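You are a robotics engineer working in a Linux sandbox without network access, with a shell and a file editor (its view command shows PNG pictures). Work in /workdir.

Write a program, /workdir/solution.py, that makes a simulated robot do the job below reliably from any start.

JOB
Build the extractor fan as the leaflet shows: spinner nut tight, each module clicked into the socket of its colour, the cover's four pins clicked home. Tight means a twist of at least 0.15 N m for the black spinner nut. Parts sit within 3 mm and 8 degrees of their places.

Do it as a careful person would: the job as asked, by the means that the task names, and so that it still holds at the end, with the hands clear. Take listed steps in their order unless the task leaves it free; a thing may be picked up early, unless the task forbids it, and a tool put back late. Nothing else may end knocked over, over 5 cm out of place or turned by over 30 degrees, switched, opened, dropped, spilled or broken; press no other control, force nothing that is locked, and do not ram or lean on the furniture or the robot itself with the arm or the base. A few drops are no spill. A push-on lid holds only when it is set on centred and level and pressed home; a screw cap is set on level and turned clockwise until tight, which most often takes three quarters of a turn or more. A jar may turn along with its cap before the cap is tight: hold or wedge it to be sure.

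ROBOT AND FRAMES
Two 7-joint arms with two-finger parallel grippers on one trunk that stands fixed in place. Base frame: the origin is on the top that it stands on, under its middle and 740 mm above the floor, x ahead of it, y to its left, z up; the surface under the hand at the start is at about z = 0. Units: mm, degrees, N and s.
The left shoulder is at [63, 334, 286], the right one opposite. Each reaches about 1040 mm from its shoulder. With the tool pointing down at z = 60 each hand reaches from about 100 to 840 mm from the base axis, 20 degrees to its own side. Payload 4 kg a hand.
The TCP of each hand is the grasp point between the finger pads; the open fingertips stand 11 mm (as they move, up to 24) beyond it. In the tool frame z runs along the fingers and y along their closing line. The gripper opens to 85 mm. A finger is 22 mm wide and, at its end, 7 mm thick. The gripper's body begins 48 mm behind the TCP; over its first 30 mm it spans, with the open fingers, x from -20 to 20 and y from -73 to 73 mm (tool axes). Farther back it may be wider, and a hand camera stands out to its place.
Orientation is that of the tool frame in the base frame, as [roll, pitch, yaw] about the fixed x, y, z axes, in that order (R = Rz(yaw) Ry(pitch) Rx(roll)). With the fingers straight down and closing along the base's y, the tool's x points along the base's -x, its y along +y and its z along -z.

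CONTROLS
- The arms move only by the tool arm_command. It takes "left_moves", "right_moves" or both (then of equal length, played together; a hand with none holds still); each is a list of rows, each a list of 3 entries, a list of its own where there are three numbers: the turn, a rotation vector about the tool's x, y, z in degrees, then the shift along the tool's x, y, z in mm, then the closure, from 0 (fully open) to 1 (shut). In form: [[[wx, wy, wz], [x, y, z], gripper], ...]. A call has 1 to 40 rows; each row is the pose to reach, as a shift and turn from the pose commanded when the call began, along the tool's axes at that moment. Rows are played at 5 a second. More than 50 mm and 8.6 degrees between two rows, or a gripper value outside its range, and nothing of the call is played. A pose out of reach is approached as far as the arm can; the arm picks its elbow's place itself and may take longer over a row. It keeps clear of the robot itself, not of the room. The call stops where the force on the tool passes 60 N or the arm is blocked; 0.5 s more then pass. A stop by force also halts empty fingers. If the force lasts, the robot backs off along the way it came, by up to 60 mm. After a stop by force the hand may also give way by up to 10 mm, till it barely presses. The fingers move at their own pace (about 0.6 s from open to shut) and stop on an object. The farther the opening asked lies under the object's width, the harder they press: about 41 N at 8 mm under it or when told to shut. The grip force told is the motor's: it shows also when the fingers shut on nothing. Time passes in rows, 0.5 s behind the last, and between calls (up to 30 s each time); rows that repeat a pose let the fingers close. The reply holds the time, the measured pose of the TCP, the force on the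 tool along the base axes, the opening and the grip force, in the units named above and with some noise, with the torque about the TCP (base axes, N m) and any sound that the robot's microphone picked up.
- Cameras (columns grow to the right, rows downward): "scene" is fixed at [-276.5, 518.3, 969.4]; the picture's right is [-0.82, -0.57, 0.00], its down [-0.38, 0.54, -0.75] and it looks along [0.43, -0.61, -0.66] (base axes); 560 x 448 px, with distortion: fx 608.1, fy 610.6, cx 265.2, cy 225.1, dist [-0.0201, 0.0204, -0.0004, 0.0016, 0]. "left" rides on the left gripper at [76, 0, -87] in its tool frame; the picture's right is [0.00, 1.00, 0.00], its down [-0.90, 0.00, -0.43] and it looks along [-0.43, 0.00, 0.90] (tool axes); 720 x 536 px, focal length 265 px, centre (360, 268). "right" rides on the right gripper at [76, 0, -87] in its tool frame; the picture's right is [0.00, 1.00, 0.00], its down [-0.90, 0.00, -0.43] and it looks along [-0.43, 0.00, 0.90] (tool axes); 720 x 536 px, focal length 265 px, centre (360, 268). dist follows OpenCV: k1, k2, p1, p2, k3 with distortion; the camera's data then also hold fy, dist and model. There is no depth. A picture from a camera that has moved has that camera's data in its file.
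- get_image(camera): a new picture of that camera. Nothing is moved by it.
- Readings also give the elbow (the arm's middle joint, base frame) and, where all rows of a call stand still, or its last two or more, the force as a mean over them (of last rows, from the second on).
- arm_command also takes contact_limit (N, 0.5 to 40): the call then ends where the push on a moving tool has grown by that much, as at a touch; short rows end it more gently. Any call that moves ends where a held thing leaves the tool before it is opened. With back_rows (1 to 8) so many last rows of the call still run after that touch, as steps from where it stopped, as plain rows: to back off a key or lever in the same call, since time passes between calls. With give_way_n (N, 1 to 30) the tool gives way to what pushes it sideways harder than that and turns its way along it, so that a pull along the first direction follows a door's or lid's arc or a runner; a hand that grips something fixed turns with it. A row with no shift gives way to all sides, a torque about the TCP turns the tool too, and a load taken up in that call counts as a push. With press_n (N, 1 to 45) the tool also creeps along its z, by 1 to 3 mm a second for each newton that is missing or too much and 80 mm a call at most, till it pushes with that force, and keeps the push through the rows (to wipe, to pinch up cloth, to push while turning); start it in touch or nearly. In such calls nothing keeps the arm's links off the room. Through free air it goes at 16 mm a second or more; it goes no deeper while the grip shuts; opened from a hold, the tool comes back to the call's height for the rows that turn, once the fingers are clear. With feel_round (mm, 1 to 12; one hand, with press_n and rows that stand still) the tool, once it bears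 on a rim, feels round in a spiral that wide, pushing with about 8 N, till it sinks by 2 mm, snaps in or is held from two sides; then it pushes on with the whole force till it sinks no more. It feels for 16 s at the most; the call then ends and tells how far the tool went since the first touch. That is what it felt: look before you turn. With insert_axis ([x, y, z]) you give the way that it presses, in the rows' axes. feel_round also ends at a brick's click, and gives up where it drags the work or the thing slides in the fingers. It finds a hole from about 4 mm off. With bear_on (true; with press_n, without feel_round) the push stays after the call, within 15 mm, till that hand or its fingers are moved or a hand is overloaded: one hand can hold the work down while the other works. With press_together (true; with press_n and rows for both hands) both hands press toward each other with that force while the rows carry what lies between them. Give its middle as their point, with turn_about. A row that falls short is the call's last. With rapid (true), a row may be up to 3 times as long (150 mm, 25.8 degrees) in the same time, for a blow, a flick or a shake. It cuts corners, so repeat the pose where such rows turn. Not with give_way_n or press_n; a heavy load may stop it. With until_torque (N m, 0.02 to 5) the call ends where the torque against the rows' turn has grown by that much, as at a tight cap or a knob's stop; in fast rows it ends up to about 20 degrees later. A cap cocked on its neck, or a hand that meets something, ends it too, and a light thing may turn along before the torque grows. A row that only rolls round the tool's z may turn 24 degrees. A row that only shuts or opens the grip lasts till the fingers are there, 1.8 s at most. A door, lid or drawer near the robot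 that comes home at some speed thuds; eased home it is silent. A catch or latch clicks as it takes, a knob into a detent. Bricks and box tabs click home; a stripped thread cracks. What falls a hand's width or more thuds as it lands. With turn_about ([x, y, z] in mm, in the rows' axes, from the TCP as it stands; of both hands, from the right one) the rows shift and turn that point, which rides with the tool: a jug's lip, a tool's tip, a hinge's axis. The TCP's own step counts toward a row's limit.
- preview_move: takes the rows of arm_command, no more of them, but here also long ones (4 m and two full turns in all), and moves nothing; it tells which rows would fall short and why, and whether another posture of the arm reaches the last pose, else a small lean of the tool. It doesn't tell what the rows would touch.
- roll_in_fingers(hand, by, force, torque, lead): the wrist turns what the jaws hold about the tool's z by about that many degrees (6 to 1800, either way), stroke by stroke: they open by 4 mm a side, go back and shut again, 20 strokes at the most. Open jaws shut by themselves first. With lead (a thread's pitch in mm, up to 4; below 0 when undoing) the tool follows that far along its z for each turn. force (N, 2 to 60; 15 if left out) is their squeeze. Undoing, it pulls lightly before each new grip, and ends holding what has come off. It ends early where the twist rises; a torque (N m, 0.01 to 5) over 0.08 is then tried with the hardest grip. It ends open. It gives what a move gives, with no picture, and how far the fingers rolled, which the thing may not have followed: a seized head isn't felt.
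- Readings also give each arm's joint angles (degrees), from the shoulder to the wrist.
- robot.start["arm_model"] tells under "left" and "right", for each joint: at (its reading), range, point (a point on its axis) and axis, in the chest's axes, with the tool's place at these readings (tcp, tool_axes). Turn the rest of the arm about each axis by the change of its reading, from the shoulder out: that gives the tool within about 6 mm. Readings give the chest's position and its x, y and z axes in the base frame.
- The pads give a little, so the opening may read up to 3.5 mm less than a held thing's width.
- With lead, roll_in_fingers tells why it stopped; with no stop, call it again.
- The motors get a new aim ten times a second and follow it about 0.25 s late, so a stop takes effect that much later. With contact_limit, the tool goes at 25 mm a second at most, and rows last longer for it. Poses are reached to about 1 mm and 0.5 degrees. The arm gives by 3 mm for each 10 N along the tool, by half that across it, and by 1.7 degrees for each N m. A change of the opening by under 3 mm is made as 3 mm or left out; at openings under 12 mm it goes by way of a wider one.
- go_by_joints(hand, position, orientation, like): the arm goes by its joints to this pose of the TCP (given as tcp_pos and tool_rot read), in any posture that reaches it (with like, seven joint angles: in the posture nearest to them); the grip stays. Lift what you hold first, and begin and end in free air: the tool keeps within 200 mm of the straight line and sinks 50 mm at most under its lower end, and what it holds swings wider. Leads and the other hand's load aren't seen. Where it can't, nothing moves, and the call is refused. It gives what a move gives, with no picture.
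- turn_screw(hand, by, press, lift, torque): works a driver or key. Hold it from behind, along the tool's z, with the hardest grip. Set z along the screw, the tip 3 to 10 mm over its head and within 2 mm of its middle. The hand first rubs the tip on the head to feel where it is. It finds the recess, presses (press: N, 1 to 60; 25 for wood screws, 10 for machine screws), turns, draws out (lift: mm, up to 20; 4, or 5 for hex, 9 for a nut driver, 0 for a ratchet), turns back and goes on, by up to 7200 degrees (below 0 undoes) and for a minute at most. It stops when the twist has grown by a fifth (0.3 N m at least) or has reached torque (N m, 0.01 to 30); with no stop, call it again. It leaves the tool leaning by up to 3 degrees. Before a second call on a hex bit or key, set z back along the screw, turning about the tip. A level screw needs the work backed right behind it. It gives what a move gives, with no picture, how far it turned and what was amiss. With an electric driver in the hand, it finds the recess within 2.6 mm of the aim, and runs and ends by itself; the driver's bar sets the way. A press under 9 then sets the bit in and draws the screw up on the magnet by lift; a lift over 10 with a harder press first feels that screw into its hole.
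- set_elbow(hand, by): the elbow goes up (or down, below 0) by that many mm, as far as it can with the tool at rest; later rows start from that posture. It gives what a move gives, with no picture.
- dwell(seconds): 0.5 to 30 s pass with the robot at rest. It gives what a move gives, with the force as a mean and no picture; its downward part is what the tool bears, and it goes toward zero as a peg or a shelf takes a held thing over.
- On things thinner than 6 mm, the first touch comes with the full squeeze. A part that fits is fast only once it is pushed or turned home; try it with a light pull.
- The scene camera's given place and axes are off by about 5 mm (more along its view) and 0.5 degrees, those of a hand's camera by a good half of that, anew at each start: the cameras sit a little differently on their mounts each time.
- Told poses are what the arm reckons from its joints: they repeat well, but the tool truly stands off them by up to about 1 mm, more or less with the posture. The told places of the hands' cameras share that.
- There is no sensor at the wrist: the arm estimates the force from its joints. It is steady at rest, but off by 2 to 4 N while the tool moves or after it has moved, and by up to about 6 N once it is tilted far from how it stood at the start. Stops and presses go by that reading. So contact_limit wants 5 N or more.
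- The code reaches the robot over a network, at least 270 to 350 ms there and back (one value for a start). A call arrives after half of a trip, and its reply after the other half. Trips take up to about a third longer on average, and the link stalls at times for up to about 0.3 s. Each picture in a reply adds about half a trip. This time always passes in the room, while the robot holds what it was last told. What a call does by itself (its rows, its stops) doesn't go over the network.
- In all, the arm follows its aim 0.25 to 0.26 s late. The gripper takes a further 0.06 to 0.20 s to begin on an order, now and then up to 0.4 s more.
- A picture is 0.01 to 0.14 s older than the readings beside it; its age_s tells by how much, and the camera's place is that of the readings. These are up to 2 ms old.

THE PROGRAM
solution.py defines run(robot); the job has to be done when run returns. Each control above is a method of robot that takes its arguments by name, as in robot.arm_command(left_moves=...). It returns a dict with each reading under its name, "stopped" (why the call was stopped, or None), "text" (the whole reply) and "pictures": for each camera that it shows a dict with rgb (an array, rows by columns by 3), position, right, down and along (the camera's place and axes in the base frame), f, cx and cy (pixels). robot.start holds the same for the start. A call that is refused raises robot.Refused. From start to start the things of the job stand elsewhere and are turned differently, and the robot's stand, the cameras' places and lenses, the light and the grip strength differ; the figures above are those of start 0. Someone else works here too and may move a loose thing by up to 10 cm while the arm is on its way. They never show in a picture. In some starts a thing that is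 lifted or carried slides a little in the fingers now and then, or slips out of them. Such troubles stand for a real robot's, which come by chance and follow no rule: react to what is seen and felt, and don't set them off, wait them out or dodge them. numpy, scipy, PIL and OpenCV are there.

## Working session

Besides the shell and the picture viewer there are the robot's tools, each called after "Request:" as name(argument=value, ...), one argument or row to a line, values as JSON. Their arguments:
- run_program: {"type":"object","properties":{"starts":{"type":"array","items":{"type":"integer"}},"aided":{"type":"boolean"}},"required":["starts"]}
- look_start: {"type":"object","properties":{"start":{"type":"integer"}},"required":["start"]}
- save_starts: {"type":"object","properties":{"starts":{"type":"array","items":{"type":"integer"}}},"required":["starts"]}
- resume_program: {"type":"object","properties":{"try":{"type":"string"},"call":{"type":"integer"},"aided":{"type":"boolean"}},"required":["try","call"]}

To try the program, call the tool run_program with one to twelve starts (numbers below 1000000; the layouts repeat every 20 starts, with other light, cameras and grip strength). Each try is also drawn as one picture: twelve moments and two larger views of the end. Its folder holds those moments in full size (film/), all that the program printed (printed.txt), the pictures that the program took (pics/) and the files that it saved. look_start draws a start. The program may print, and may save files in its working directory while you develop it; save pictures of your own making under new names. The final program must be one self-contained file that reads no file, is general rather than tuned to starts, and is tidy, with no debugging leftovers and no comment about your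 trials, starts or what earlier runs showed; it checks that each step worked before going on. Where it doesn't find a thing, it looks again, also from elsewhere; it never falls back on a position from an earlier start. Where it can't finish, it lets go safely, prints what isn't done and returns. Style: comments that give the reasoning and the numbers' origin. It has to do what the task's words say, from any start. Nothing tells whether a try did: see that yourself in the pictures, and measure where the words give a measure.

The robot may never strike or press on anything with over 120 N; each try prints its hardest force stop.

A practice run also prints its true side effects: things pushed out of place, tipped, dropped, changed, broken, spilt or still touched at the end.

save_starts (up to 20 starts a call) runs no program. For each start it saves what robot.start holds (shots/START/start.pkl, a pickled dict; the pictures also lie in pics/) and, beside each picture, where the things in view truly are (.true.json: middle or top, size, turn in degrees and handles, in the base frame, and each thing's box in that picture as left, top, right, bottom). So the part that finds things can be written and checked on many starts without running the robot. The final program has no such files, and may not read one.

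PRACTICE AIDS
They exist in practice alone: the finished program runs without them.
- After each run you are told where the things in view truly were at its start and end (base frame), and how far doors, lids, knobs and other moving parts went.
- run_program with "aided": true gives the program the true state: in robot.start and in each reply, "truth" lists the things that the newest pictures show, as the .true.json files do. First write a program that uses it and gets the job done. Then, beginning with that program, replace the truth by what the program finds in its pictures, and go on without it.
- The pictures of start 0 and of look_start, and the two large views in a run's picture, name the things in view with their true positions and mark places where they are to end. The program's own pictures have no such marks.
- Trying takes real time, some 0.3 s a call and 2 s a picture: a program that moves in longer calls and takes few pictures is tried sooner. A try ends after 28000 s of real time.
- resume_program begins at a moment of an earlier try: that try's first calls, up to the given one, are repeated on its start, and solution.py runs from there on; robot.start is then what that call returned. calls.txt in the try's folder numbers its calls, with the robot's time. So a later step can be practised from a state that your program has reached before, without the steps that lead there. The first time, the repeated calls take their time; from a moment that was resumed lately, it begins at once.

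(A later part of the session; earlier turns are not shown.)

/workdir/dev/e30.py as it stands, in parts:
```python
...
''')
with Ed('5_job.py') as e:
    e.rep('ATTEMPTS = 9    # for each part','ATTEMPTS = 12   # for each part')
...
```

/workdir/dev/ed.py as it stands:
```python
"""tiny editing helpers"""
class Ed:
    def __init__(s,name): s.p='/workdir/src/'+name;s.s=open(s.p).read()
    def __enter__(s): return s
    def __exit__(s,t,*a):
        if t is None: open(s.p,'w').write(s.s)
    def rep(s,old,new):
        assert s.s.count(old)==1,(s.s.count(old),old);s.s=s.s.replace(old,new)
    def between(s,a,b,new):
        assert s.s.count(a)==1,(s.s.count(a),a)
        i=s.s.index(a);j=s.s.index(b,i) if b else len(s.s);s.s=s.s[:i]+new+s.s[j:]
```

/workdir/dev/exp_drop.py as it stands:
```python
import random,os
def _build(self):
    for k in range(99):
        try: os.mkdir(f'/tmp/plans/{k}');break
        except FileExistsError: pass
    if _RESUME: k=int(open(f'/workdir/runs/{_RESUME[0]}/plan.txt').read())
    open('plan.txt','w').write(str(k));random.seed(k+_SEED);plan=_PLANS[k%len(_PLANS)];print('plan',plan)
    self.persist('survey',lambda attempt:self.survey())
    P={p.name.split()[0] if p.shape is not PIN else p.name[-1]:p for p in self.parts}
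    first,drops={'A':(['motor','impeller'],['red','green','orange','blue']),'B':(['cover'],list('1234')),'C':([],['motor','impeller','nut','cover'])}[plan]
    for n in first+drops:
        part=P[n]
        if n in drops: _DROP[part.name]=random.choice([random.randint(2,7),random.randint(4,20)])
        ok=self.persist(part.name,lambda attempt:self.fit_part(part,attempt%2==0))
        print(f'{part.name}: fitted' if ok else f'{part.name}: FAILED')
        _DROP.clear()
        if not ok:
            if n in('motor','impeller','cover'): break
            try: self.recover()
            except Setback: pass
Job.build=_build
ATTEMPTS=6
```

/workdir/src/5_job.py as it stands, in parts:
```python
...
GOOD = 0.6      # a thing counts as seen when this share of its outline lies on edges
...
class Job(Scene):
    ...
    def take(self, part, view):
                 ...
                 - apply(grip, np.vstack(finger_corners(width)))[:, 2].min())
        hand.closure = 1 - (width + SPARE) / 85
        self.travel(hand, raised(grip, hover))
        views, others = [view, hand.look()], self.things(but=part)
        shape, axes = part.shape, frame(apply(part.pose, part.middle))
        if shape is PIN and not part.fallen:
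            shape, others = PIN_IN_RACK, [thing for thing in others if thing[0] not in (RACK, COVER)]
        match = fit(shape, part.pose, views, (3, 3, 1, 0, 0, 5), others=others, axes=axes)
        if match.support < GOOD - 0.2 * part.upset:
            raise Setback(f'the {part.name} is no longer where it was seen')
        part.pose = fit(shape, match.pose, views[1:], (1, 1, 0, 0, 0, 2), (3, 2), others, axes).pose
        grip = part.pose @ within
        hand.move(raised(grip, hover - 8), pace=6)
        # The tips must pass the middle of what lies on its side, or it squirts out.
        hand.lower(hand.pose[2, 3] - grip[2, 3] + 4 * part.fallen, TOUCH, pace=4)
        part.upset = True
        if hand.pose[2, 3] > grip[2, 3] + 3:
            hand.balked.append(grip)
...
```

View /workdir/v/m.png

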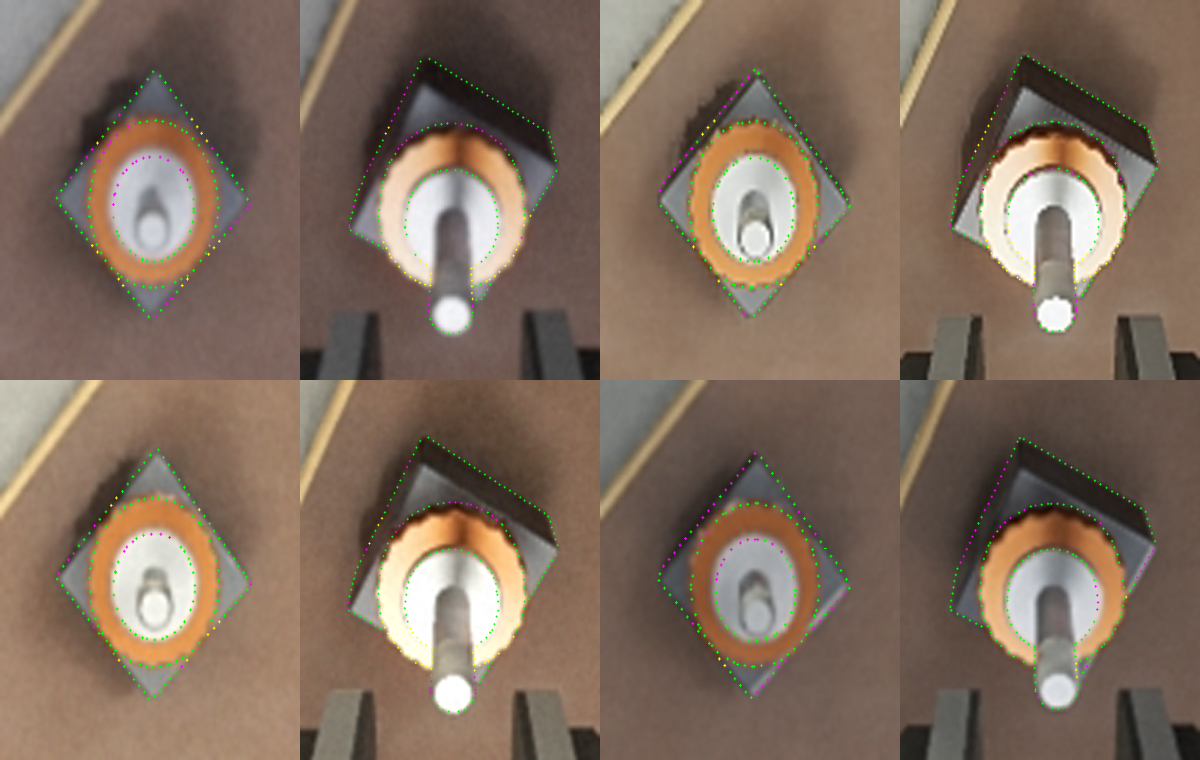

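```bash
cd /workdir/dev; python - <<'EOF'
from ed import Ed
with Ed('5_job.py') as e:
    e.rep("        if match.support < GOOD - 0.2 * part.upset:\n","        if match.support < GOOD - 0.2:      # from so near, glare and the hand's shadow take some edges\n")
EOF
cp -r ../src src_029; ./build.sh; cd ..; sed -i 's/^ATTEMPTS=6/ATTEMPTS=8/' dev/exp_drop.py; cat dev/exp_drop.py >> solution.py; echo "_PLANS='CBACBCCBACBC';_SEED=200" >> solution.py; rm -rf /tmp/plans; mkdir /tmp/plans; python -c "import solution"; cp dev/sol.py dev/sol030.py
```

```text
1493 solution.py
```

Request:
run_program(
  starts=[52,53,54,55,56,57,58,59,60,61,62,63],
  aided=true,
)

```text
start 52: the program ran to its end; ended at 800 s after 298 calls; force stops 0; side effects: none; picture: runs/030_start52/film.png
truly, at the start (base frame, mm): fan motor middle [415.0, -10.0, 42.0], turned -90.0 degrees; fan impeller middle [227.0, 60.0, 21.0], turned -90.0 degrees; louvred fan cover middle [331.0, -420.0, 38.0], turned -90.0 degrees; black spinner nut middle [415.0, -90.0, 17.0], turned -90.0 degrees; blue timer module middle [195.0, -28.0, 22.0], turned -90.0 degrees; green humidity module middle [195.0, -84.0, 22.0], turned -90.0 degrees; orange terminal module middle [245.0, -28.0, 22.0], turned -90.0 degrees; red fuse module middle [245.0, -84.0, 22.0], turned -90.0 degrees; grey push pin middle [201.0, -355.0, 25.0], turned -90.0 degrees; grey push pin middle [201.0, -400.0, 25.0], turned -90.0 degrees; grey push pin middle [201.0, -445.0, 25.0], turned -90.0 degrees; grey push pin middle [201.0, -490.0, 25.0], turned -90.0 degrees; extractor fan leaflet middle [592.0, -141.0, 133.0], turned -92.0 degrees; yellow t-shirt middle [458.0, -657.0, 39.0], its own corners (two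 of the hem, then the upper outer ends) [[452.0, -738.0, 6.0], [435.0, -662.0, 5.0], [556.0, -642.0, 5.0], [384.0, -717.0, 7.0]], the middle of its top edge [511.0, -565.0, 6.0], 17% lying open; shallow washing basket middle [468.0, -666.0, 43.0], turned -90.0 degrees; fan housing middle [265.0, -210.0, 49.0], turned -90.0 degrees
truly, at the end (base frame, mm): fan motor middle [266.0, -210.0, 46.0], turned -93.0 degrees; fan impeller middle [266.0, -210.0, 57.0], turned -101.0 degrees; louvred fan cover middle [266.0, -210.0, 79.0], turned -93.0 degrees; black spinner nut middle [266.0, -210.0, 77.0], turned -130.0 degrees; blue timer module middle [195.0, -28.0, 22.0], turned -90.0 degrees; green humidity module middle [195.0, -84.0, 22.0], turned -90.0 degrees; orange terminal module middle [245.0, -28.0, 22.0], turned -90.0 degrees; red fuse module middle [245.0, -84.0, 22.0], turned -90.0 degrees; grey push pin middle [201.0, -355.0, 25.0], turned -90.0 degrees; grey push pin middle [201.0, -400.0, 25.0], turned -90.0 degrees; grey push pin middle [201.0, -445.0, 25.0], turned -90.0 degrees; grey push pin middle [201.0, -490.0, 25.0], turned -90.0 degrees; fan housing middle [266.0, -210.0, 49.0], turned -93.0 degrees; brown work board middle [315.0, -210.0, 25.0], turned -90.0 degrees; folded green t-shirt middle [456.0, 265.0, 40.0], turned -89.0 degrees; folded blue t-shirt middle [454.0, 257.0, 19.0], turned -91.0 degrees
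[0] plan C
[44] drop motor at [414. -10. 185.]
[45] motor: the motor slipped out of the fingers
[92] drop impeller at [227.  60. 162.]
[93] impeller: the impeller slipped out of the fingers
[134] drop nut at [ 396. -105.  150.]
[135] nut: the nut slipped out of the fingers
[238] drop cover at [ 332. -421.   98.]
[239] cover: the cover slipped out of the fingers
[294] real 1151 cpu 27 fitted 4

start 53: the program ran to its end; ended at 1024 s after 482 calls; force stops 0; side effects: none; picture: runs/030_start53/film.png
truly, at the start (base frame, mm): fan motor middle [415.0, -10.0, 42.0], turned -90.0 degrees; fan impeller middle [227.0, 60.0, 21.0], turned -90.0 degrees; louvred fan cover middle [331.0, -420.0, 38.0], turned -90.0 degrees; black spinner nut middle [415.0, -90.0, 17.0], turned -90.0 degrees; blue timer module middle [195.0, -28.0, 22.0], turned -90.0 degrees; green humidity module middle [195.0, -84.0, 22.0], turned -90.0 degrees; orange terminal module middle [245.0, -28.0, 22.0], turned -90.0 degrees; red fuse module middle [245.0, -84.0, 22.0], turned -90.0 degrees; grey push pin middle [201.0, -355.0, 25.0], turned -90.0 degrees; grey push pin middle [201.0, -400.0, 25.0], turned -90.0 degrees; grey push pin middle [201.0, -445.0, 25.0], turned -90.0 degrees; grey push pin middle [201.0, -490.0, 25.0], turned -90.0 degrees; extractor fan leaflet middle [594.0, -214.0, 133.0], turned -91.0 degrees; yellow t-shirt middle [419.0, -660.0, 39.0], its own corners (two of the hem, then the upper outer ends) [[410.0, -741.0, 6.0], [396.0, -664.0, 5.0], [517.0, -648.0, 5.0], [343.0, -718.0, 7.0]], the middle of its top edge [475.0, -570.0, 6.0], 17% lying open; shallow washing basket middle [428.0, -669.0, 43.0], turned -92.0 degrees; folded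 green t-shirt middle [456.0, 265.0, 40.0], turned -89.0 degrees
truly, at the end (base frame, mm): fan motor middle [265.0, -210.0, 46.0], turned -90.0 degrees; fan impeller middle [265.0, -210.0, 58.0], turned -90.0 degrees; louvred fan cover middle [331.0, -420.0, 38.0], turned -90.0 degrees; black spinner nut middle [415.0, -90.0, 17.0], turned -90.0 degrees; blue timer module middle [323.0, -155.0, 66.0], turned -89.0 degrees; green humidity module middle [323.0, -267.0, 66.0], turned 89.0 degrees; orange terminal module middle [208.0, -154.0, 66.0], turned -90.0 degrees; red fuse module middle [207.0, -267.0, 66.0], turned -90.0 degrees; grey push pin middle [201.0, -355.0, 25.0], turned -90.0 degrees; grey push pin middle [201.0, -400.0, 25.0], turned -90.0 degrees; grey push pin middle [201.0, -445.0, 25.0], turned -90.0 degrees; grey push pin middle [201.0, -490.0, 25.0], turned -90.0 degrees; fan housing middle [265.0, -211.0, 49.0], turned -90.0 degrees; brown work board middle [315.0, -210.0, 25.0], turned -90.0 degrees; yellow t-shirt middle [419.0, -660.0, 39.0], its own corners (two of the hem, then the upper outer ends) [[410.0, -741.0, 6.0], [396.0, -664.0, 5.0], [517.0, -648.0, 5.0], [343.0, -718.0, 7.0]], the middle of its top edge [475.0, -570.0, 6.0], 17% lying open; shallow washing basket middle [428.0, -669.0, 43.0], turned -92.0 degrees
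[0] plan A
[82] drop red module at [ 206. -267.  103.]
[83] red module: the red module slipped out of the fingers
[117] drop green module at [ 251. -166.  160.]
[118] green module: the green module slipped out of the fingers
[198] drop orange module at [ 208. -157.  107.]
[199] orange module: the orange module slipped out of the fingers
[217] orange module: the right hand did not arrive: it fell short
[248] orange module: the fingers closed on 30 mm, not on the orange module
[280] orange module: the orange module is no longer where it was seen
[312] orange module: the fingers closed on 30 mm, not on the orange module
[347] orange module: the fingers closed on 30 mm, not on the orange module
[380] orange module: the fingers closed on 30 mm, not on the orange module
[413] orange module: the fingers closed on 30 mm, not on the orange module
[413] orange module: FAILED
[430] drop blue module at [195. -26. 137.]
[431] blue module: the blue module slipped out of the fingers
[478] real 1229 cpu 51 fitted 5

start 54: the program ran to its end; ended at 737 s after 265 calls; force stops 0; side effects: none; picture: runs/030_start54/film.png
truly, at the start (base frame, mm): fan motor middle [415.0, -10.0, 42.0], turned -90.0 degrees; fan impeller middle [227.0, 60.0, 21.0], turned -90.0 degrees; louvred fan cover middle [331.0, -420.0, 38.0], turned -90.0 degrees; black spinner nut middle [415.0, -90.0, 17.0], turned -90.0 degrees; blue timer module middle [195.0, -28.0, 22.0], turned -90.0 degrees; green humidity module middle [195.0, -84.0, 22.0], turned -90.0 degrees; orange terminal module middle [245.0, -28.0, 22.0], turned -90.0 degrees; red fuse module middle [245.0, -84.0, 22.0], turned -90.0 degrees; grey push pin middle [201.0, -355.0, 25.0], turned -90.0 degrees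; grey push pin middle [201.0, -400.0, 25.0], turned -90.0 degrees; grey push pin middle [201.0, -445.0, 25.0], turned -90.0 degrees; yellow t-shirt middle [394.0, -655.0, 39.0], its own corners (two of the hem, then the upper outer ends) [[390.0, -736.0, 6.0], [372.0, -660.0, 5.0], [493.0, -639.0, 5.0], [321.0, -716.0, 7.0]], the middle of its top edge [447.0, -563.0, 6.0], 17% lying open; extractor fan leaflet middle [592.0, -149.0, 133.0], turned -89.0 degrees; shallow washing basket middle [404.0, -664.0, 43.0], turned -90.0 degrees; folded green t-shirt middle [456.0, 265.0, 40.0], turned -89.0 degrees; folded blue t-shirt middle [454.0, 257.0, 19.0], turned -91.0 degrees
truly, at the end (base frame, mm): fan motor middle [266.0, -209.0, 46.0], turned -90.0 degrees; fan impeller middle [266.0, -209.0, 57.0], turned -92.0 degrees; louvred fan cover middle [267.0, -209.0, 79.0], turned -91.0 degrees; black spinner nut middle [266.0, -209.0, 77.0], turned -121.0 degrees; blue timer module middle [195.0, -28.0, 22.0], turned -90.0 degrees; green humidity module middle [195.0, -84.0, 22.0], turned -90.0 degrees; orange terminal module middle [245.0, -28.0, 22.0], turned -90.0 degrees; red fuse module middle [245.0, -84.0, 22.0], turned -90.0 degrees; grey push pin middle [201.0, -355.0, 25.0], turned -90.0 degrees; grey push pin middle [201.0, -400.0, 25.0], turned -90.0 degrees; grey push pin middle [201.0, -445.0, 25.0], turned -90.0 degrees; grey push pin middle [201.0, -490.0, 25.0], turned -90.0 degrees; fan housing middle [266.0, -209.0, 49.0], turned -91.0 degrees; brown work board middle [315.0, -210.0, 25.0], turned -90.0 degrees; folded green t-shirt middle [456.0, 265.0, 40.0], turned -89.0 degrees; folded blue t-shirt middle [454.0, 257.0, 19.0], turned -91.0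 degrees
[0] plan C
[40] drop motor at [415.  -9. 186.]
[41] motor: the motor slipped out of the fingers
[90] drop impeller at [231.  37. 162.]
[91] impeller: the impeller slipped out of the fingers
[129] drop nut at [415. -89.  57.]
[130] nut: the nut slipped out of the fingers
[221] drop cover at [ 329. -418.   98.]
[222] cover: the cover slipped out of the fingers
[261] real 1155 cpu 24 fitted 4

start 55: the program ran to its end; ended at 2793 s after 1231 calls; force stops 0; side effects: fan pin2 on the floor; picture: runs/030_start55/film.png
truly, at the start (base frame, mm): fan motor middle [415.0, -10.0, 42.0], turned -90.0 degrees; fan impeller middle [227.0, 60.0, 21.0], turned -90.0 degrees; louvred fan cover middle [331.0, -420.0, 38.0], turned -90.0 degrees; black spinner nut middle [415.0, -90.0, 17.0], turned -90.0 degrees; blue timer module middle [195.0, -28.0, 22.0], turned -90.0 degrees; green humidity module middle [195.0, -84.0, 22.0], turned -90.0 degrees; orange terminal module middle [245.0, -28.0, 22.0], turned -90.0 degrees; red fuse module middle [245.0, -84.0, 22.0], turned -90.0 degrees; grey push pin middle [201.0, -355.0, 25.0], turned -90.0 degrees; grey push pin middle [201.0, -400.0, 25.0], turned -90.0 degrees; grey push pin middle [201.0, -445.0, 25.0], turned -90.0 degrees; yellow t-shirt middle [454.0, -662.0, 39.0], its own corners (two of the hem, then the upper outer ends) [[448.0, -743.0, 6.0], [431.0, -666.0, 5.0], [553.0, -647.0, 5.0], [380.0, -722.0, 7.0]], the middle of its top edge [508.0, -570.0, 6.0], 17% lying open; shallow washing basket middle [464.0, -671.0, 43.0], turned -91.0 degrees; extractor fan leaflet middle [588.0, -223.0, 133.0], turned -93.0 degrees; fan housing middle [265.0, -210.0, 49.0], turned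 -90.0 degrees; brown work board middle [315.0, -210.0, 25.0], turned -90.0 degrees
truly, at the end (base frame, mm): fan motor middle [415.0, -10.0, 42.0], turned -90.0 degrees; fan impeller middle [227.0, 60.0, 21.0], turned -90.0 degrees; louvred fan cover middle [267.0, -210.0, 90.0], turned -77.0 degrees; black spinner nut middle [415.0, -90.0, 17.0], turned -90.0 degrees; blue timer module middle [195.0, -28.0, 22.0], turned -90.0 degrees; green humidity module middle [195.0, -84.0, 22.0], turned -90.0 degrees; orange terminal module middle [245.0, -28.0, 22.0], turned -90.0 degrees; red fuse module middle [245.0, -84.0, 22.0], turned -90.0 degrees; grey push pin middle [315.0, -52.0, 18.0], turned 153.0 degrees; grey push pin middle [251.0, -146.0, 99.0], turned -41.0 degrees; grey push pin middle [115.0, -241.0, 9.0], turned -136.0 degrees; fan housing middle [272.0, -210.0, 61.0], turned -77.0 degrees; folded green t-shirt middle [456.0, 265.0, 40.0], turned -89.0 degrees; folded blue t-shirt middle [454.0, 257.0, 19.0], turned -91.0 degrees; linen board middle [455.0, 258.0, 5.0], turned -90.0 degrees; brown work board middle [315.0, -210.0, 25.0], turned -90.0 degrees
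[0] plan B
[47] cover: the cover slipped out of the fingers
[94] drop pin 1 at [ 200. -354.  170.]
[95] pin 1: the pin 1 slipped out of the fingers
[108] pin 1: the right hand did not arrive: it fell short
[124] pin 1: the right hand did not arrive: it fell short
[163] pin 1: the right hand did not arrive: it fell short
[172] pin 1: the right hand did not arrive: it fell short
[243] pin 1: the pin 1 was not found
[333] pin 1: the pin 1 was not found
[412] pin 1: the pin 1 has to be turned over first
[412] pin 1: FAILED
[428] drop pin 2 at [ 203. -396.   80.]
[429] pin 2: the pin 2 slipped out of the fingers
[457] pin 2: the right hand did not arrive: it fell short
[517] drop pin 3 at [ 204. -426.  170.]
[518] pin 3: the pin 3 slipped out of the fingers
[550] pin 3: the right hand did not arrive: it fell short
[616] pin 3: the pin 3 was not found
[619] pin 3: the right hand did not arrive: it fell short
[696] pin 3: the pin 3 was not found
[773] pin 3: the pin 3 was not found
[845] pin 3: the pin 3 was not found
[932] pin 3: the pin 3 has to be turned over first
[932] pin 3: FAILED
[955] drop pin 4 at [ 259. -298.  169.]
[956] pin 4: the pin 4 slipped out of the fingers
[984] pin 4: the pin 4 has to be turned over first
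[1020] pin 4: the pin 4 has to be turned over first
[1053] pin 4: the right hand did not arrive: it fell short
[1088] pin 4: the left hand did not arrive: it fell short
[1146] pin 4: the left hand did not arrive: it fell short
[1189] pin 4: the housing is not where it was
[1209] pin 4: the housing was not found
[1209] pin 4: FAILED
[1225] real 3108 cpu 313 fitted 2

start 56: the program ran to its end; ended at 924 s after 434 calls; force stops 0; side effects: none; picture: runs/030_start56/film.png
truly, at the start (base frame, mm): fan motor middle [415.0, -10.0, 42.0], turned -90.0 degrees; fan impeller middle [227.0, 60.0, 21.0], turned -90.0 degrees; louvred fan cover middle [331.0, -420.0, 38.0], turned -90.0 degrees; black spinner nut middle [415.0, -90.0, 17.0], turned -90.0 degrees; blue timer module middle [195.0, -28.0, 22.0], turned -90.0 degrees; green humidity module middle [195.0, -84.0, 22.0], turned -90.0 degrees; orange terminal module middle [245.0, -28.0, 22.0], turned -90.0 degrees; red fuse module middle [245.0, -84.0, 22.0], turned -90.0 degrees; grey push pin middle [201.0, -355.0, 25.0], turned -90.0 degrees; grey push pin middle [201.0, -400.0, 25.0], turned -90.0 degrees; grey push pin middle [201.0, -445.0, 25.0], turned -90.0 degrees; grey push pin middle [201.0, -490.0, 25.0], turned -90.0 degrees; extractor fan leaflet middle [585.0, -107.0, 133.0], turned -90.0 degrees; yellow t-shirt middle [426.0, -658.0, 39.0], its own corners (two of the hem, then the upper outer ends) [[421.0, -739.0, 6.0], [403.0, -663.0, 5.0], [524.0, -642.0, 5.0], [353.0, -719.0, 7.0]], the middle of its top edge [479.0, -566.0, 6.0], 17% lying open; folded green t-shirt middle [456.0, 265.0, 40.0], turned -89.0 degrees; folded blue t-shirt middle [454.0, 257.0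, 19.0], turned -91.0 degrees
truly, at the end (base frame, mm): fan motor middle [266.0, -211.0, 46.0], turned -90.0 degrees; fan impeller middle [266.0, -211.0, 58.0], turned -90.0 degrees; louvred fan cover middle [331.0, -420.0, 38.0], turned -90.0 degrees; black spinner nut middle [416.0, -90.0, 17.0], turned -90.0 degrees; blue timer module middle [324.0, -155.0, 66.0], turned -90.0 degrees; green humidity module middle [323.0, -267.0, 66.0], turned -90.0 degrees; orange terminal module middle [208.0, -154.0, 66.0], turned -90.0 degrees; red fuse module middle [326.0, 4.0, 22.0], turned -105.0 degrees; grey push pin middle [201.0, -355.0, 25.0], turned -90.0 degrees; grey push pin middle [201.0, -400.0, 25.0], turned -90.0 degrees; grey push pin middle [201.0, -445.0, 25.0], turned -90.0 degrees; grey push pin middle [201.0, -490.0, 25.0], turned -90.0 degrees; fan housing middle [265.0, -211.0, 49.0], turned -90.0 degrees; brown work board middle [315.0, -210.0, 25.0], turned -90.0 degrees; yellow t-shirt middle [426.0, -658.0, 39.0], its own corners (two of the hem, then the upper outer ends) [[421.0, -739.0, 6.0], [403.0, -663.0, 5.0], [524.0, -642.0, 5.0], [353.0, -719.0, 7.0]], the middle of its top edge [479.0, -566.0, 6.0], 17% lying open; extractor fan leaflet middle [585.0, -107.0, 133.0], turned -90.0 degrees
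[0] plan A
[81] drop red module at [243. -82.  66.]
[82] red module: the red module slipped out of the fingers
[103] red module: the fingers met something over the red module
[127] red module: the fingers met something over the red module
[157] red module: the red module has to be turned over first
[162] red module: the red module met something on its way down
[191] red module: the red module has to be turned over first
[226] red module: the red module has to be turned over first
[266] red module: the red module has to be turned over first
[266] red module: FAILED
[285] drop green module at [ 278. -205.  161.]
[286] green module: the green module slipped out of the fingers
[340] drop orange module at [ 206. -154.  104.]
[341] orange module: the orange module slipped out of the fingers
[377] drop blue module at [193. -27. 137.]
[378] blue module: the blue module slipped out of the fingers
[430] real 1043 cpu 39 fitted 5

start 57: the program ran to its end; ended at 1156 s after 529 calls; force stops 0; side effects: none; picture: runs/030_start57/film.png
truly, at the start (base frame, mm): fan motor middle [415.0, -10.0, 42.0], turned -90.0 degrees; fan impeller middle [227.0, 60.0, 21.0], turned -90.0 degrees; louvred fan cover middle [331.0, -420.0, 38.0], turned -90.0 degrees; black spinner nut middle [415.0, -90.0, 17.0], turned -90.0 degrees; blue timer module middle [195.0, -28.0, 22.0], turned -90.0 degrees; green humidity module middle [195.0, -84.0, 22.0], turned -90.0 degrees; orange terminal module middle [245.0, -28.0, 22.0], turned -90.0 degrees; red fuse module middle [245.0, -84.0, 22.0], turned -90.0 degrees; grey push pin middle [201.0, -355.0, 25.0], turned -90.0 degrees; grey push pin middle [201.0, -400.0, 25.0], turned -90.0 degrees; grey push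 pin middle [201.0, -445.0, 25.0], turned -90.0 degrees; grey push pin middle [201.0, -490.0, 25.0], turned -90.0 degrees; extractor fan leaflet middle [593.0, -203.0, 133.0], turned -91.0 degrees; yellow t-shirt middle [412.0, -657.0, 39.0], its own corners (two of the hem, then the upper outer ends) [[405.0, -737.0, 6.0], [390.0, -661.0, 5.0], [511.0, -643.0, 5.0], [337.0, -715.0, 7.0]], the middle of its top edge [468.0, -566.0, 6.0], 17% lying open; shallow washing basket middle [422.0, -666.0, 43.0], turned -92.0 degrees; fan housing middle [265.0, -210.0, 49.0], turned -90.0 degrees
truly, at the end (base frame, mm): fan motor middle [415.0, -10.0, 42.0], turned -90.0 degrees; fan impeller middle [227.0, 60.0, 21.0], turned -90.0 degrees; louvred fan cover middle [266.0, -211.0, 79.0], turned -90.0 degrees; black spinner nut middle [415.0, -90.0, 17.0], turned -90.0 degrees; blue timer module middle [195.0, -28.0, 22.0], turned -90.0 degrees; green humidity module middle [195.0, -84.0, 22.0], turned -90.0 degrees; orange terminal module middle [245.0, -28.0, 22.0], turned -90.0 degrees; grey push pin middle [332.0, -211.0, 90.0], turned -32.0 degrees; grey push pin middle [200.0, -211.0, 90.0], turned -58.0 degrees; grey push pin middle [266.0, -145.0, 90.0], turned 107.0 degrees; grey push pin middle [266.0, -277.0, 90.0], turned -43.0 degrees; fan housing middle [266.0, -211.0, 49.0], turned -90.0 degrees; brown work board middle [315.0, -210.0, 25.0], turned -90.0 degrees; yellow t-shirt middle [412.0, -657.0, 39.0], its own corners (two of the hem, then the upper outer ends) [[405.0, -737.0, 6.0], [390.0, -661.0, 5.0], [511.0, -643.0, 5.0], [337.0, -715.0, 7.0]], the middle of its top edge [468.0, -566.0, 6.0], 17% lying open; shallow washing basket middle [422.0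, -666.0, 43.0], turned -92.0 degrees; extractor fan leaflet middle [593.0, -203.0, 133.0], turned -91.0 degrees
[0] plan B
[75] drop pin 1 at [ 202. -356.  147.]
[76] pin 1: the pin 1 slipped out of the fingers
[93] pin 1: the right hand did not arrive: it fell short
[151] drop pin 2 at [ 259. -187.  170.]
[152] pin 2: the pin 2 slipped out of the fingers
[297] pin 2: the pin 2 was not found
[411] drop pin 3 at [ 204. -398.   79.]
[412] pin 3: the pin 3 slipped out of the fingers
[477] drop pin 4 at [ 201. -490.   78.]
[478] pin 4: the pin 4 slipped out of the fingers
[525] real 1432 cpu 133 fitted 5

start 58: the program ran to its end; ended at 1789 s after 768 calls; force stops 0; side effects: fan pin0 is still touched; picture: runs/030_start58/film.png
truly, at the start (base frame, mm): fan motor middle [415.0, -10.0, 42.0], turned -90.0 degrees; fan impeller middle [227.0, 60.0, 21.0], turned -90.0 degrees; louvred fan cover middle [331.0, -420.0, 38.0], turned -90.0 degrees; black spinner nut middle [415.0, -90.0, 17.0], turned -90.0 degrees; blue timer module middle [195.0, -28.0, 22.0], turned -90.0 degrees; green humidity module middle [195.0, -84.0, 22.0], turned -90.0 degrees; orange terminal module middle [245.0, -28.0, 22.0], turned -90.0 degrees; red fuse module middle [245.0, -84.0, 22.0], turned -90.0 degrees; grey push pin middle [201.0, -355.0, 25.0], turned -90.0 degrees; grey push pin middle [201.0, -400.0, 25.0], turned -90.0 degrees; grey push pin middle [201.0, -445.0, 25.0], turned -90.0 degrees; grey push pin middle [201.0, -490.0, 25.0], turned -90.0 degrees; extractor fan leaflet middle [598.0, -167.0, 133.0], turned -88.0 degrees; yellow t-shirt middle [406.0, -655.0, 39.0], its own corners (two of the hem, then the upper outer ends) [[403.0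, -736.0, 6.0], [383.0, -660.0, 5.0], [504.0, -636.0, 5.0], [334.0, -718.0, 7.0]], the middle of its top edge [456.0, -562.0, 6.0], 17% lying open; shallow washing basket middle [416.0, -664.0, 43.0], turned -89.0 degrees; fan housing middle [265.0, -210.0, 49.0], turned -90.0 degrees
truly, at the end (base frame, mm): fan motor middle [415.0, -10.0, 42.0], turned -90.0 degrees; fan impeller middle [227.0, 60.0, 21.0], turned -90.0 degrees; louvred fan cover middle [267.0, -211.0, 79.0], turned -90.0 degrees; black spinner nut middle [416.0, -90.0, 17.0], turned -90.0 degrees; blue timer module middle [195.0, -28.0, 22.0], turned -90.0 degrees; green humidity module middle [196.0, -84.0, 22.0], turned -90.0 degrees; orange terminal module middle [245.0, -28.0, 22.0], turned -90.0 degrees; grey push pin middle [203.0, -355.0, 125.0], turned -74.0 degrees; grey push pin middle [333.0, -211.0, 90.0], turned -27.0 degrees; grey push pin middle [202.0, -490.0, 25.0], turned -90.0 degrees; fan housing middle [267.0, -211.0, 49.0], turned -90.0 degrees; brown work board middle [316.0, -210.0, 25.0], turned -90.0 degrees; yellow t-shirt middle [406.0, -655.0, 39.0], its own corners (two of the hem, then the upper outer ends) [[403.0, -736.0, 6.0], [383.0, -660.0, 5.0], [504.0, -636.0, 5.0], [334.0, -718.0, 7.0]], the middle of its top edge [456.0, -562.0, 6.0], 17% lying open; shallow washing basket middle [416.0, -664.0, 43.0], turned -89.0 degrees; extractor fan leaflet middle [598.0, -167.0, 133.0], turned -88.0 degrees
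[0] plan B
[69] drop pin 1 at [ 202. -450.   78.]
[70] pin 1: the pin 1 slipped out of the fingers
[118] drop pin 2 at [ 204. -397.   79.]
[119] pin 2: the pin 2 slipped out of the fingers
[169] pin 2: the left hand did not arrive: it fell short
[262] pin 2: the pin 2 is no longer where it was seen
[426] pin 2: the pin 2 was not found
[487] pin 2: the pin 2 is no longer where it was seen
[514] pin 2: the pin 2 is no longer where it was seen
[540] pin 2: the pin 2 is no longer where it was seen
[698] pin 2: no hand can look at [ 645. -180.   10.]
[698] pin 2: FAILED
[707] drop pin 3 at [ 202. -355.   78.]
[708] pin 3: the pin 3 slipped out of the fingers
[724] pin 3: the right hand did not arrive: it fell short
[750] pin 3: the left hand did not arrive: it fell short
[751] pin 3: the left hand did not arrive: it fell short
[752] pin 3: the left hand did not arrive: it fell short
[753] pin 3: the left hand did not arrive: it fell short
[754] pin 3: the left hand did not arrive: it fell short
[755] pin 3: the left hand did not arrive: it fell short
[755] pin 3: FAILED
[757] pin 4: the left hand did not arrive: it fell short
[758] pin 4: the left hand did not arrive: it fell short
[759] pin 4: the left hand did not arrive: it fell short
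[760] pin 4: the left hand did not arrive: it fell short
[761] pin 4: the left hand did not arrive: it fell short
[762] pin 4: the left hand did not arrive: it fell short
[763] pin 4: the left hand did not arrive: it fell short
[764] pin 4: the left hand did not arrive: it fell short
[764] pin 4: FAILED
[765] real 2057 cpu 278 fitted 2

start 59: the program ran to its end; ended at 1819 s after 812 calls; force stops 0; side effects: none; picture: runs/030_start59/film.png
truly, at the start (base frame, mm): fan motor middle [415.0, -10.0, 42.0], turned -90.0 degrees; fan impeller middle [227.0, 60.0, 21.0], turned -90.0 degrees; louvred fan cover middle [331.0, -420.0, 38.0], turned -90.0 degrees; black spinner nut middle [415.0, -90.0, 17.0], turned -90.0 degrees; blue timer module middle [195.0, -28.0, 22.0], turned -90.0 degrees; green humidity module middle [195.0, -84.0, 22.0], turned -90.0 degrees; orange terminal module middle [245.0, -28.0, 22.0], turned -90.0 degrees; red fuse module middle [245.0, -84.0, 22.0], turned -90.0 degrees; grey push pin middle [201.0, -355.0, 25.0], turned -90.0 degrees; grey push pin middle [201.0, -400.0, 25.0], turned -90.0 degrees; grey push pin middle [201.0, -445.0, 25.0], turned -90.0 degrees; grey push pin middle [201.0, -490.0, 25.0], turned -90.0 degrees; yellow t-shirt middle [411.0, -657.0, 39.0], its own corners (two of the hem, then the upper outer ends) [[408.0, -738.0, 6.0], [388.0, -662.0, 5.0], [508.0, -638.0, 5.0], [339.0, -719.0, 7.0]], the middle of its top edge [461.0, -563.0, 6.0], 17% lying open; extractor fan leaflet middle [594.0, -166.0, 133.0], turned -89.0 degrees; shallow washing basket middle [421.0, -665.0, 43.0], turned -89.0 degrees; fan housing middle [265.0, -210.0, 49.0], turned -90.0 degrees
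truly, at the end (base frame, mm): fan motor middle [422.0, -6.0, 42.0], turned -75.0 degrees; fan impeller middle [226.0, 71.0, 21.0], turned -90.0 degrees; louvred fan cover middle [262.0, -199.0, 79.0], turned -86.0 degrees; black spinner nut middle [414.0, -79.0, 17.0], turned -90.0 degrees; blue timer module middle [194.0, -16.0, 22.0], turned -90.0 degrees; green humidity module middle [193.0, -73.0, 22.0], turned -90.0 degrees; orange terminal module middle [244.0, -17.0, 22.0], turned -90.0 degrees; red fuse module middle [243.0, -73.0, 22.0], turned -90.0 degrees; grey push pin middle [318.0, -410.0, 18.0], turned 179.0 degrees; grey push pin middle [225.0, -215.0, 100.0], turned -10.0 degrees; grey push pin middle [196.0, -203.0, 90.0], turned 99.0 degrees; grey push pin middle [258.0, -133.0, 90.0], turned 7.0 degrees; fan housing middle [262.0, -199.0, 49.0], turned -86.0 degrees; brown work board middle [313.0, -199.0, 25.0], turned -90.0 degrees; yellow t-shirt middle [411.0, -657.0, 39.0], its own corners (two of the hem, then the upper outer ends) [[408.0, -738.0, 6.0], [388.0, -662.0, 5.0], [508.0, -638.0, 5.0], [339.0, -719.0, 7.0]], the middle of its top edge [461.0, -563.0, 6.0], 17% lying open; shallow washing basket middle [421.0, -665.0, 43.0], turned -89.0 degrees
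[0] plan B
[62] drop pin 1 at [ 329. -210.  169.]
[63] pin 1: the pin 1 slipped out of the fingers
[85] pin 1: the pin 1 has to be turned over first
[114] pin 1: the fingers met something over the pin 1
[140] pin 1: the right hand did not arrive: it fell short
[165] pin 1: the fingers met something over the pin 1
[191] pin 1: the right hand did not arrive: it fell short
[220] pin 1: the fingers met something over the pin 1
[252] pin 1: the fingers met something over the pin 1
[252] pin 1: FAILED
[296] drop pin 2 at [ 237. -221.  171.]
[297] pin 2: the pin 2 slipped out of the fingers
[389] drop pin 3 at [ 198. -220.  170.]
[390] pin 3: the pin 3 slipped out of the fingers
[497] pin 4: the fingers closed on 8 mm, not on the pin 4
[518] pin 4: the fingers closed on 28 mm, not on the pin 4
[547] pin 4: the fingers closed on 22 mm, not on the pin 4
[579] pin 4: the fingers closed on 22 mm, not on the pin 4
[609] pin 4: the fingers closed on 22 mm, not on the pin 4
[630] pin 4: the pin 4 is no longer where it was seen
[659] pin 4: the fingers closed on 8 mm, not on the pin 4
[803] pin 4: the pin 4 was not found
[803] pin 4: FAILED
[809] real 1961 cpu 231 fitted 3

start 60: the program ran to its end; ended at 828 s after 314 calls; force stops 0; side effects: none; picture: runs/030_start60/film.png
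truly, at the start (base frame, mm): fan motor middle [415.0, -10.0, 42.0], turned -90.0 degrees; fan impeller middle [227.0, 60.0, 21.0], turned -90.0 degrees; louvred fan cover middle [331.0, -420.0, 38.0], turned -90.0 degrees; black spinner nut middle [415.0, -90.0, 17.0], turned -90.0 degrees; blue timer module middle [195.0, -28.0, 22.0], turned -90.0 degrees; green humidity module middle [195.0, -84.0, 22.0], turned -90.0 degrees; orange terminal module middle [245.0, -28.0, 22.0], turned -90.0 degrees; red fuse module middle [245.0, -84.0, 22.0], turned -90.0 degrees; grey push pin middle [201.0, -355.0, 25.0], turned -90.0 degrees; grey push pin middle [201.0, -400.0, 25.0], turned -90.0 degrees; grey push pin middle [201.0, -445.0, 25.0], turned -90.0 degrees; grey push pin middle [201.0, -490.0, 25.0], turned -90.0 degrees; extractor fan leaflet middle [579.0, -182.0, 133.0], turned -92.0 degrees; yellow t-shirt middle [445.0, -669.0, 39.0], its own corners (two of the hem, then the upper outer ends) [[440.0, -750.0, 6.0], [422.0, -674.0, 5.0], [543.0, -653.0, 5.0], [372.0, -730.0, 7.0]], the middle of its top edge [498.0, -577.0, 6.0], 17% lying open; shallow washing basket middle [455.0, -678.0, 43.0], turned -90.0 degrees; folded green t-shirt middle [456.0, 265.0, 40.0], turned -89.0 degrees
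truly, at the end (base frame, mm): fan motor middle [267.0, -210.0, 46.0], turned -91.0 degrees; fan impeller middle [266.0, -210.0, 57.0], turned -94.0 degrees; louvred fan cover middle [267.0, -209.0, 79.0], turned -92.0 degrees; black spinner nut middle [267.0, -210.0, 77.0], turned -126.0 degrees; blue timer module middle [195.0, -28.0, 22.0], turned -90.0 degrees; green humidity module middle [195.0, -84.0, 22.0], turned -90.0 degrees; orange terminal module middle [245.0, -28.0, 22.0], turned -90.0 degrees; red fuse module middle [245.0, -84.0, 22.0], turned -90.0 degrees; grey push pin middle [201.0, -355.0, 25.0], turned -90.0 degrees; grey push pin middle [201.0, -400.0, 25.0], turned -90.0 degrees; grey push pin middle [201.0, -445.0, 25.0], turned -90.0 degrees; grey push pin middle [201.0, -490.0, 25.0], turned -90.0 degrees; fan housing middle [266.0, -210.0, 49.0], turned -92.0 degrees; brown work board middle [315.0, -210.0, 25.0], turned -90.0 degrees; folded green t-shirt middle [456.0, 265.0, 40.0], turned -89.0 degrees; folded blue t-shirt middle [454.0, 257.0, 19.0], turned -91.0 degrees
[0] plan C
[42] drop motor at [416.  -9. 162.]
[43] motor: the motor slipped out of the fingers
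[92] drop impeller at [ 267. -212.  162.]
[93] impeller: the impeller slipped out of the fingers
[142] drop nut at [ 398. -105.  150.]
[143] nut: the nut slipped out of the fingers
[254] drop cover at [ 330. -420.   99.]
[255] cover: the cover slipped out of the fingers
[310] real 1199 cpu 27 fitted 4

start 61: the program ran to its end; ended at 734 s after 276 calls; force stops 0; side effects: none; picture: runs/030_start61/film.png
truly, at the start (base frame, mm): fan motor middle [415.0, -10.0, 42.0], turned -90.0 degrees; fan impeller middle [227.0, 60.0, 21.0], turned -90.0 degrees; louvred fan cover middle [331.0, -420.0, 38.0], turned -90.0 degrees; black spinner nut middle [415.0, -90.0, 17.0], turned -90.0 degrees; blue timer module middle [195.0, -28.0, 22.0], turned -90.0 degrees; green humidity module middle [195.0, -84.0, 22.0], turned -90.0 degrees; orange terminal module middle [245.0, -28.0, 22.0], turned -90.0 degrees; red fuse module middle [245.0, -84.0, 22.0], turned -90.0 degrees; grey push pin middle [201.0, -355.0, 25.0], turned -90.0 degrees; grey push pin middle [201.0, -400.0, 25.0], turned -90.0 degrees; grey push pin middle [201.0, -445.0, 25.0], turned -90.0 degrees; grey push pin middle [201.0, -490.0, 25.0], turned -90.0 degrees; yellow t-shirt middle [450.0, -668.0, 39.0], its own corners (two of the hem, then the upper outer ends) [[444.0, -748.0, 6.0], [427.0, -672.0, 5.0], [548.0, -653.0, 5.0], [376.0, -727.0, 7.0]], the middle of its top edge [504.0, -576.0, 6.0], 17% lying open; extractor fan leaflet middle [578.0, -234.0, 133.0], turned -89.0 degrees; shallow washing basket middle [460.0, -677.0, 43.0], turned -91.0 degrees; folded green t-shirt middle [456.0, 265.0, 40.0], turned -89.0 degrees
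truly, at the end (base frame, mm): fan motor middle [266.0, -209.0, 46.0], turned -89.0 degrees; fan impeller middle [266.0, -210.0, 57.0], turned -90.0 degrees; louvred fan cover middle [266.0, -209.0, 79.0], turned -91.0 degrees; black spinner nut middle [266.0, -209.0, 77.0], turned -126.0 degrees; blue timer module middle [195.0, -28.0, 22.0], turned -90.0 degrees; green humidity module middle [195.0, -84.0, 22.0], turned -90.0 degrees; orange terminal module middle [245.0, -28.0, 22.0], turned -90.0 degrees; red fuse module middle [245.0, -84.0, 22.0], turned -90.0 degrees; grey push pin middle [201.0, -355.0, 25.0], turned -90.0 degrees; grey push pin middle [201.0, -400.0, 25.0], turned -90.0 degrees; grey push pin middle [201.0, -445.0, 25.0], turned -90.0 degrees; grey push pin middle [201.0, -490.0, 25.0], turned -90.0 degrees; fan housing middle [266.0, -209.0, 49.0], turned -91.0 degrees; brown work board middle [315.0, -210.0, 25.0], turned -90.0 degrees; folded green t-shirt middle [456.0, 265.0, 40.0], turned -89.0 degrees; folded blue t-shirt middle [454.0, 257.0, 19.0], turned -91.0 degrees
[0] plan C
[38] drop motor at [414. -10.  91.]
[39] motor: the motor slipped out of the fingers
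[89] drop impeller at [227.  60.  68.]
[90] impeller: the impeller slipped out of the fingers
[132] drop nut at [ 396. -105.  151.]
[133] nut: the nut slipped out of the fingers
[228] drop cover at [ 332. -421.   98.]
[229] cover: the cover slipped out of the fingers
[272] real 1099 cpu 25 fitted 4

start 62: the program ran to its end; ended at 794 s after 299 calls; force stops 0; side effects: none; picture: runs/030_start62/film.png
truly, at the start (base frame, mm): fan motor middle [415.0, -10.0, 42.0], turned -90.0 degrees; fan impeller middle [227.0, 60.0, 21.0], turned -90.0 degrees; louvred fan cover middle [331.0, -420.0, 38.0], turned -90.0 degrees; black spinner nut middle [415.0, -90.0, 17.0], turned -90.0 degrees; blue timer module middle [195.0, -28.0, 22.0], turned -90.0 degrees; green humidity module middle [195.0, -84.0, 22.0], turned -90.0 degrees; orange terminal module middle [245.0, -28.0, 22.0], turned -90.0 degrees; red fuse module middle [245.0, -84.0, 22.0], turned -90.0 degrees; grey push pin middle [201.0, -355.0, 25.0], turned -90.0 degrees; grey push pin middle [201.0, -400.0, 25.0], turned -90.0 degrees; grey push pin middle [201.0, -445.0, 25.0], turned -90.0 degrees; grey push pin middle [201.0, -490.0, 25.0], turned -90.0 degrees; extractor fan leaflet middle [574.0, -193.0, 133.0], turned -89.0 degrees; yellow t-shirt middle [492.0, -659.0, 39.0], its own corners (two of the hem, then the upper outer ends) [[489.0, -740.0, 6.0], [470.0, -664.0, 5.0], [590.0, -640.0, 5.0], [421.0, -721.0, 7.0]], the middle of its top edge [543.0, -565.0, 6.0], 17% lying open; shallow washing basket middle [502.0, -667.0, 43.0], turned -89.0 degrees; folded green t-shirt middle [456.0, 265.0, 40.0], turned -89.0 degrees
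truly, at the end (base frame, mm): fan motor middle [266.0, -210.0, 46.0], turned -93.0 degrees; fan impeller middle [266.0, -210.0, 57.0], turned -95.0 degrees; louvred fan cover middle [266.0, -211.0, 79.0], turned -94.0 degrees; black spinner nut middle [266.0, -210.0, 77.0], turned -125.0 degrees; blue timer module middle [195.0, -28.0, 22.0], turned -90.0 degrees; green humidity module middle [195.0, -84.0, 22.0], turned -90.0 degrees; orange terminal module middle [245.0, -28.0, 22.0], turned -89.0 degrees; red fuse module middle [244.0, -84.0, 22.0], turned -90.0 degrees; grey push pin middle [201.0, -355.0, 25.0], turned -90.0 degrees; grey push pin middle [201.0, -400.0, 25.0], turned -90.0 degrees; grey push pin middle [201.0, -445.0, 25.0], turned -90.0 degrees; grey push pin middle [201.0, -490.0, 25.0], turned -90.0 degrees; fan housing middle [266.0, -210.0, 49.0], turned -94.0 degrees; brown work board middle [315.0, -210.0, 25.0], turned -90.0 degrees; folded green t-shirt middle [456.0, 265.0, 40.0], turned -89.0 degrees; folded blue t-shirt middle [454.0, 257.0, 19.0], turned -91.0 degrees
[0] plan C
[41] drop motor at [417. -10. 185.]
[42] motor: the motor slipped out of the fingers
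[87] drop impeller at [ 256. -138.  162.]
[88] impeller: the impeller slipped out of the fingers
[139] drop nut at [ 378. -121.  150.]
[140] nut: the nut slipped out of the fingers
[240] drop cover at [ 331. -420.  191.]
[241] cover: the cover slipped out of the fingers
[295] real 1149 cpu 27 fitted 4

start 63: the program ran to its end; ended at 759 s after 284 calls; force stops 0; side effects: none; picture: runs/030_start63/film.png
truly, at the start (base frame, mm): fan motor middle [415.0, -10.0, 42.0], turned -90.0 degrees; fan impeller middle [227.0, 60.0, 21.0], turned -90.0 degrees; louvred fan cover middle [331.0, -420.0, 38.0], turned -90.0 degrees; black spinner nut middle [415.0, -90.0, 17.0], turned -90.0 degrees; blue timer module middle [195.0, -28.0, 22.0], turned -90.0 degrees; green humidity module middle [195.0, -84.0, 22.0], turned -90.0 degrees; orange terminal module middle [245.0, -28.0, 22.0], turned -90.0 degrees; red fuse module middle [245.0, -84.0, 22.0], turned -90.0 degrees; grey push pin middle [201.0, -355.0, 25.0], turned -90.0 degrees; grey push pin middle [201.0, -400.0, 25.0], turned -90.0 degrees; grey push pin middle [201.0, -445.0, 25.0], turned -90.0 degrees; grey push pin middle [201.0, -490.0, 25.0], turned -90.0 degrees; extractor fan leaflet middle [579.0, -131.0, 133.0], turned -88.0 degrees; fan housing middle [265.0, -210.0, 49.0], turned -90.0 degrees; yellow t-shirt middle [414.0, -656.0, 39.0], its own corners (two of the hem, then the upper outer ends) [[409.0, -737.0, 6.0], [391.0, -661.0, 5.0], [512.0, -639.0, 5.0], [341.0, -717.0, 7.0]], the middle of its top edge [466.0, -563.0, 6.0], 17% lying open; brown work board middle [315.0, -210.0, 25.0], turned -90.0 degrees
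truly, at the end (base frame, mm): fan motor middle [266.0, -210.0, 46.0], turned -91.0 degrees; fan impeller middle [266.0, -210.0, 57.0], turned -93.0 degrees; louvred fan cover middle [267.0, -209.0, 79.0], turned -91.0 degrees; black spinner nut middle [266.0, -210.0, 77.0], turned -117.0 degrees; blue timer module middle [195.0, -28.0, 22.0], turned -90.0 degrees; green humidity module middle [195.0, -84.0, 22.0], turned -90.0 degrees; orange terminal module middle [245.0, -28.0, 22.0], turned -90.0 degrees; red fuse module middle [245.0, -84.0, 22.0], turned -90.0 degrees; grey push pin middle [201.0, -355.0, 25.0], turned -90.0 degrees; grey push pin middle [201.0, -400.0, 25.0], turned -90.0 degrees; grey push pin middle [201.0, -445.0, 25.0], turned -90.0 degrees; grey push pin middle [201.0, -490.0, 25.0], turned -90.0 degrees; fan housing middle [266.0, -209.0, 49.0], turned -91.0 degrees; brown work board middle [315.0, -210.0, 25.0], turned -90.0 degrees; folded green t-shirt middle [456.0, 265.0, 40.0], turned -89.0 degrees; folded blue t-shirt middle [454.0, 257.0, 19.0], turned -91.0 degrees
[0] plan C
[44] drop motor at [415.  -9. 161.]
[45] motor: the motor slipped out of the fingers
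[94] drop impeller at [227.  60. 162.]
[95] impeller: the impeller slipped out of the fingers
[136] drop nut at [414. -89. 151.]
[137] nut: the nut slipped out of the fingers
[235] drop cover at [ 324. -397.  192.]
[236] cover: the cover slipped out of the fingers
[280] real 1125 cpu 24 fitted 4
```

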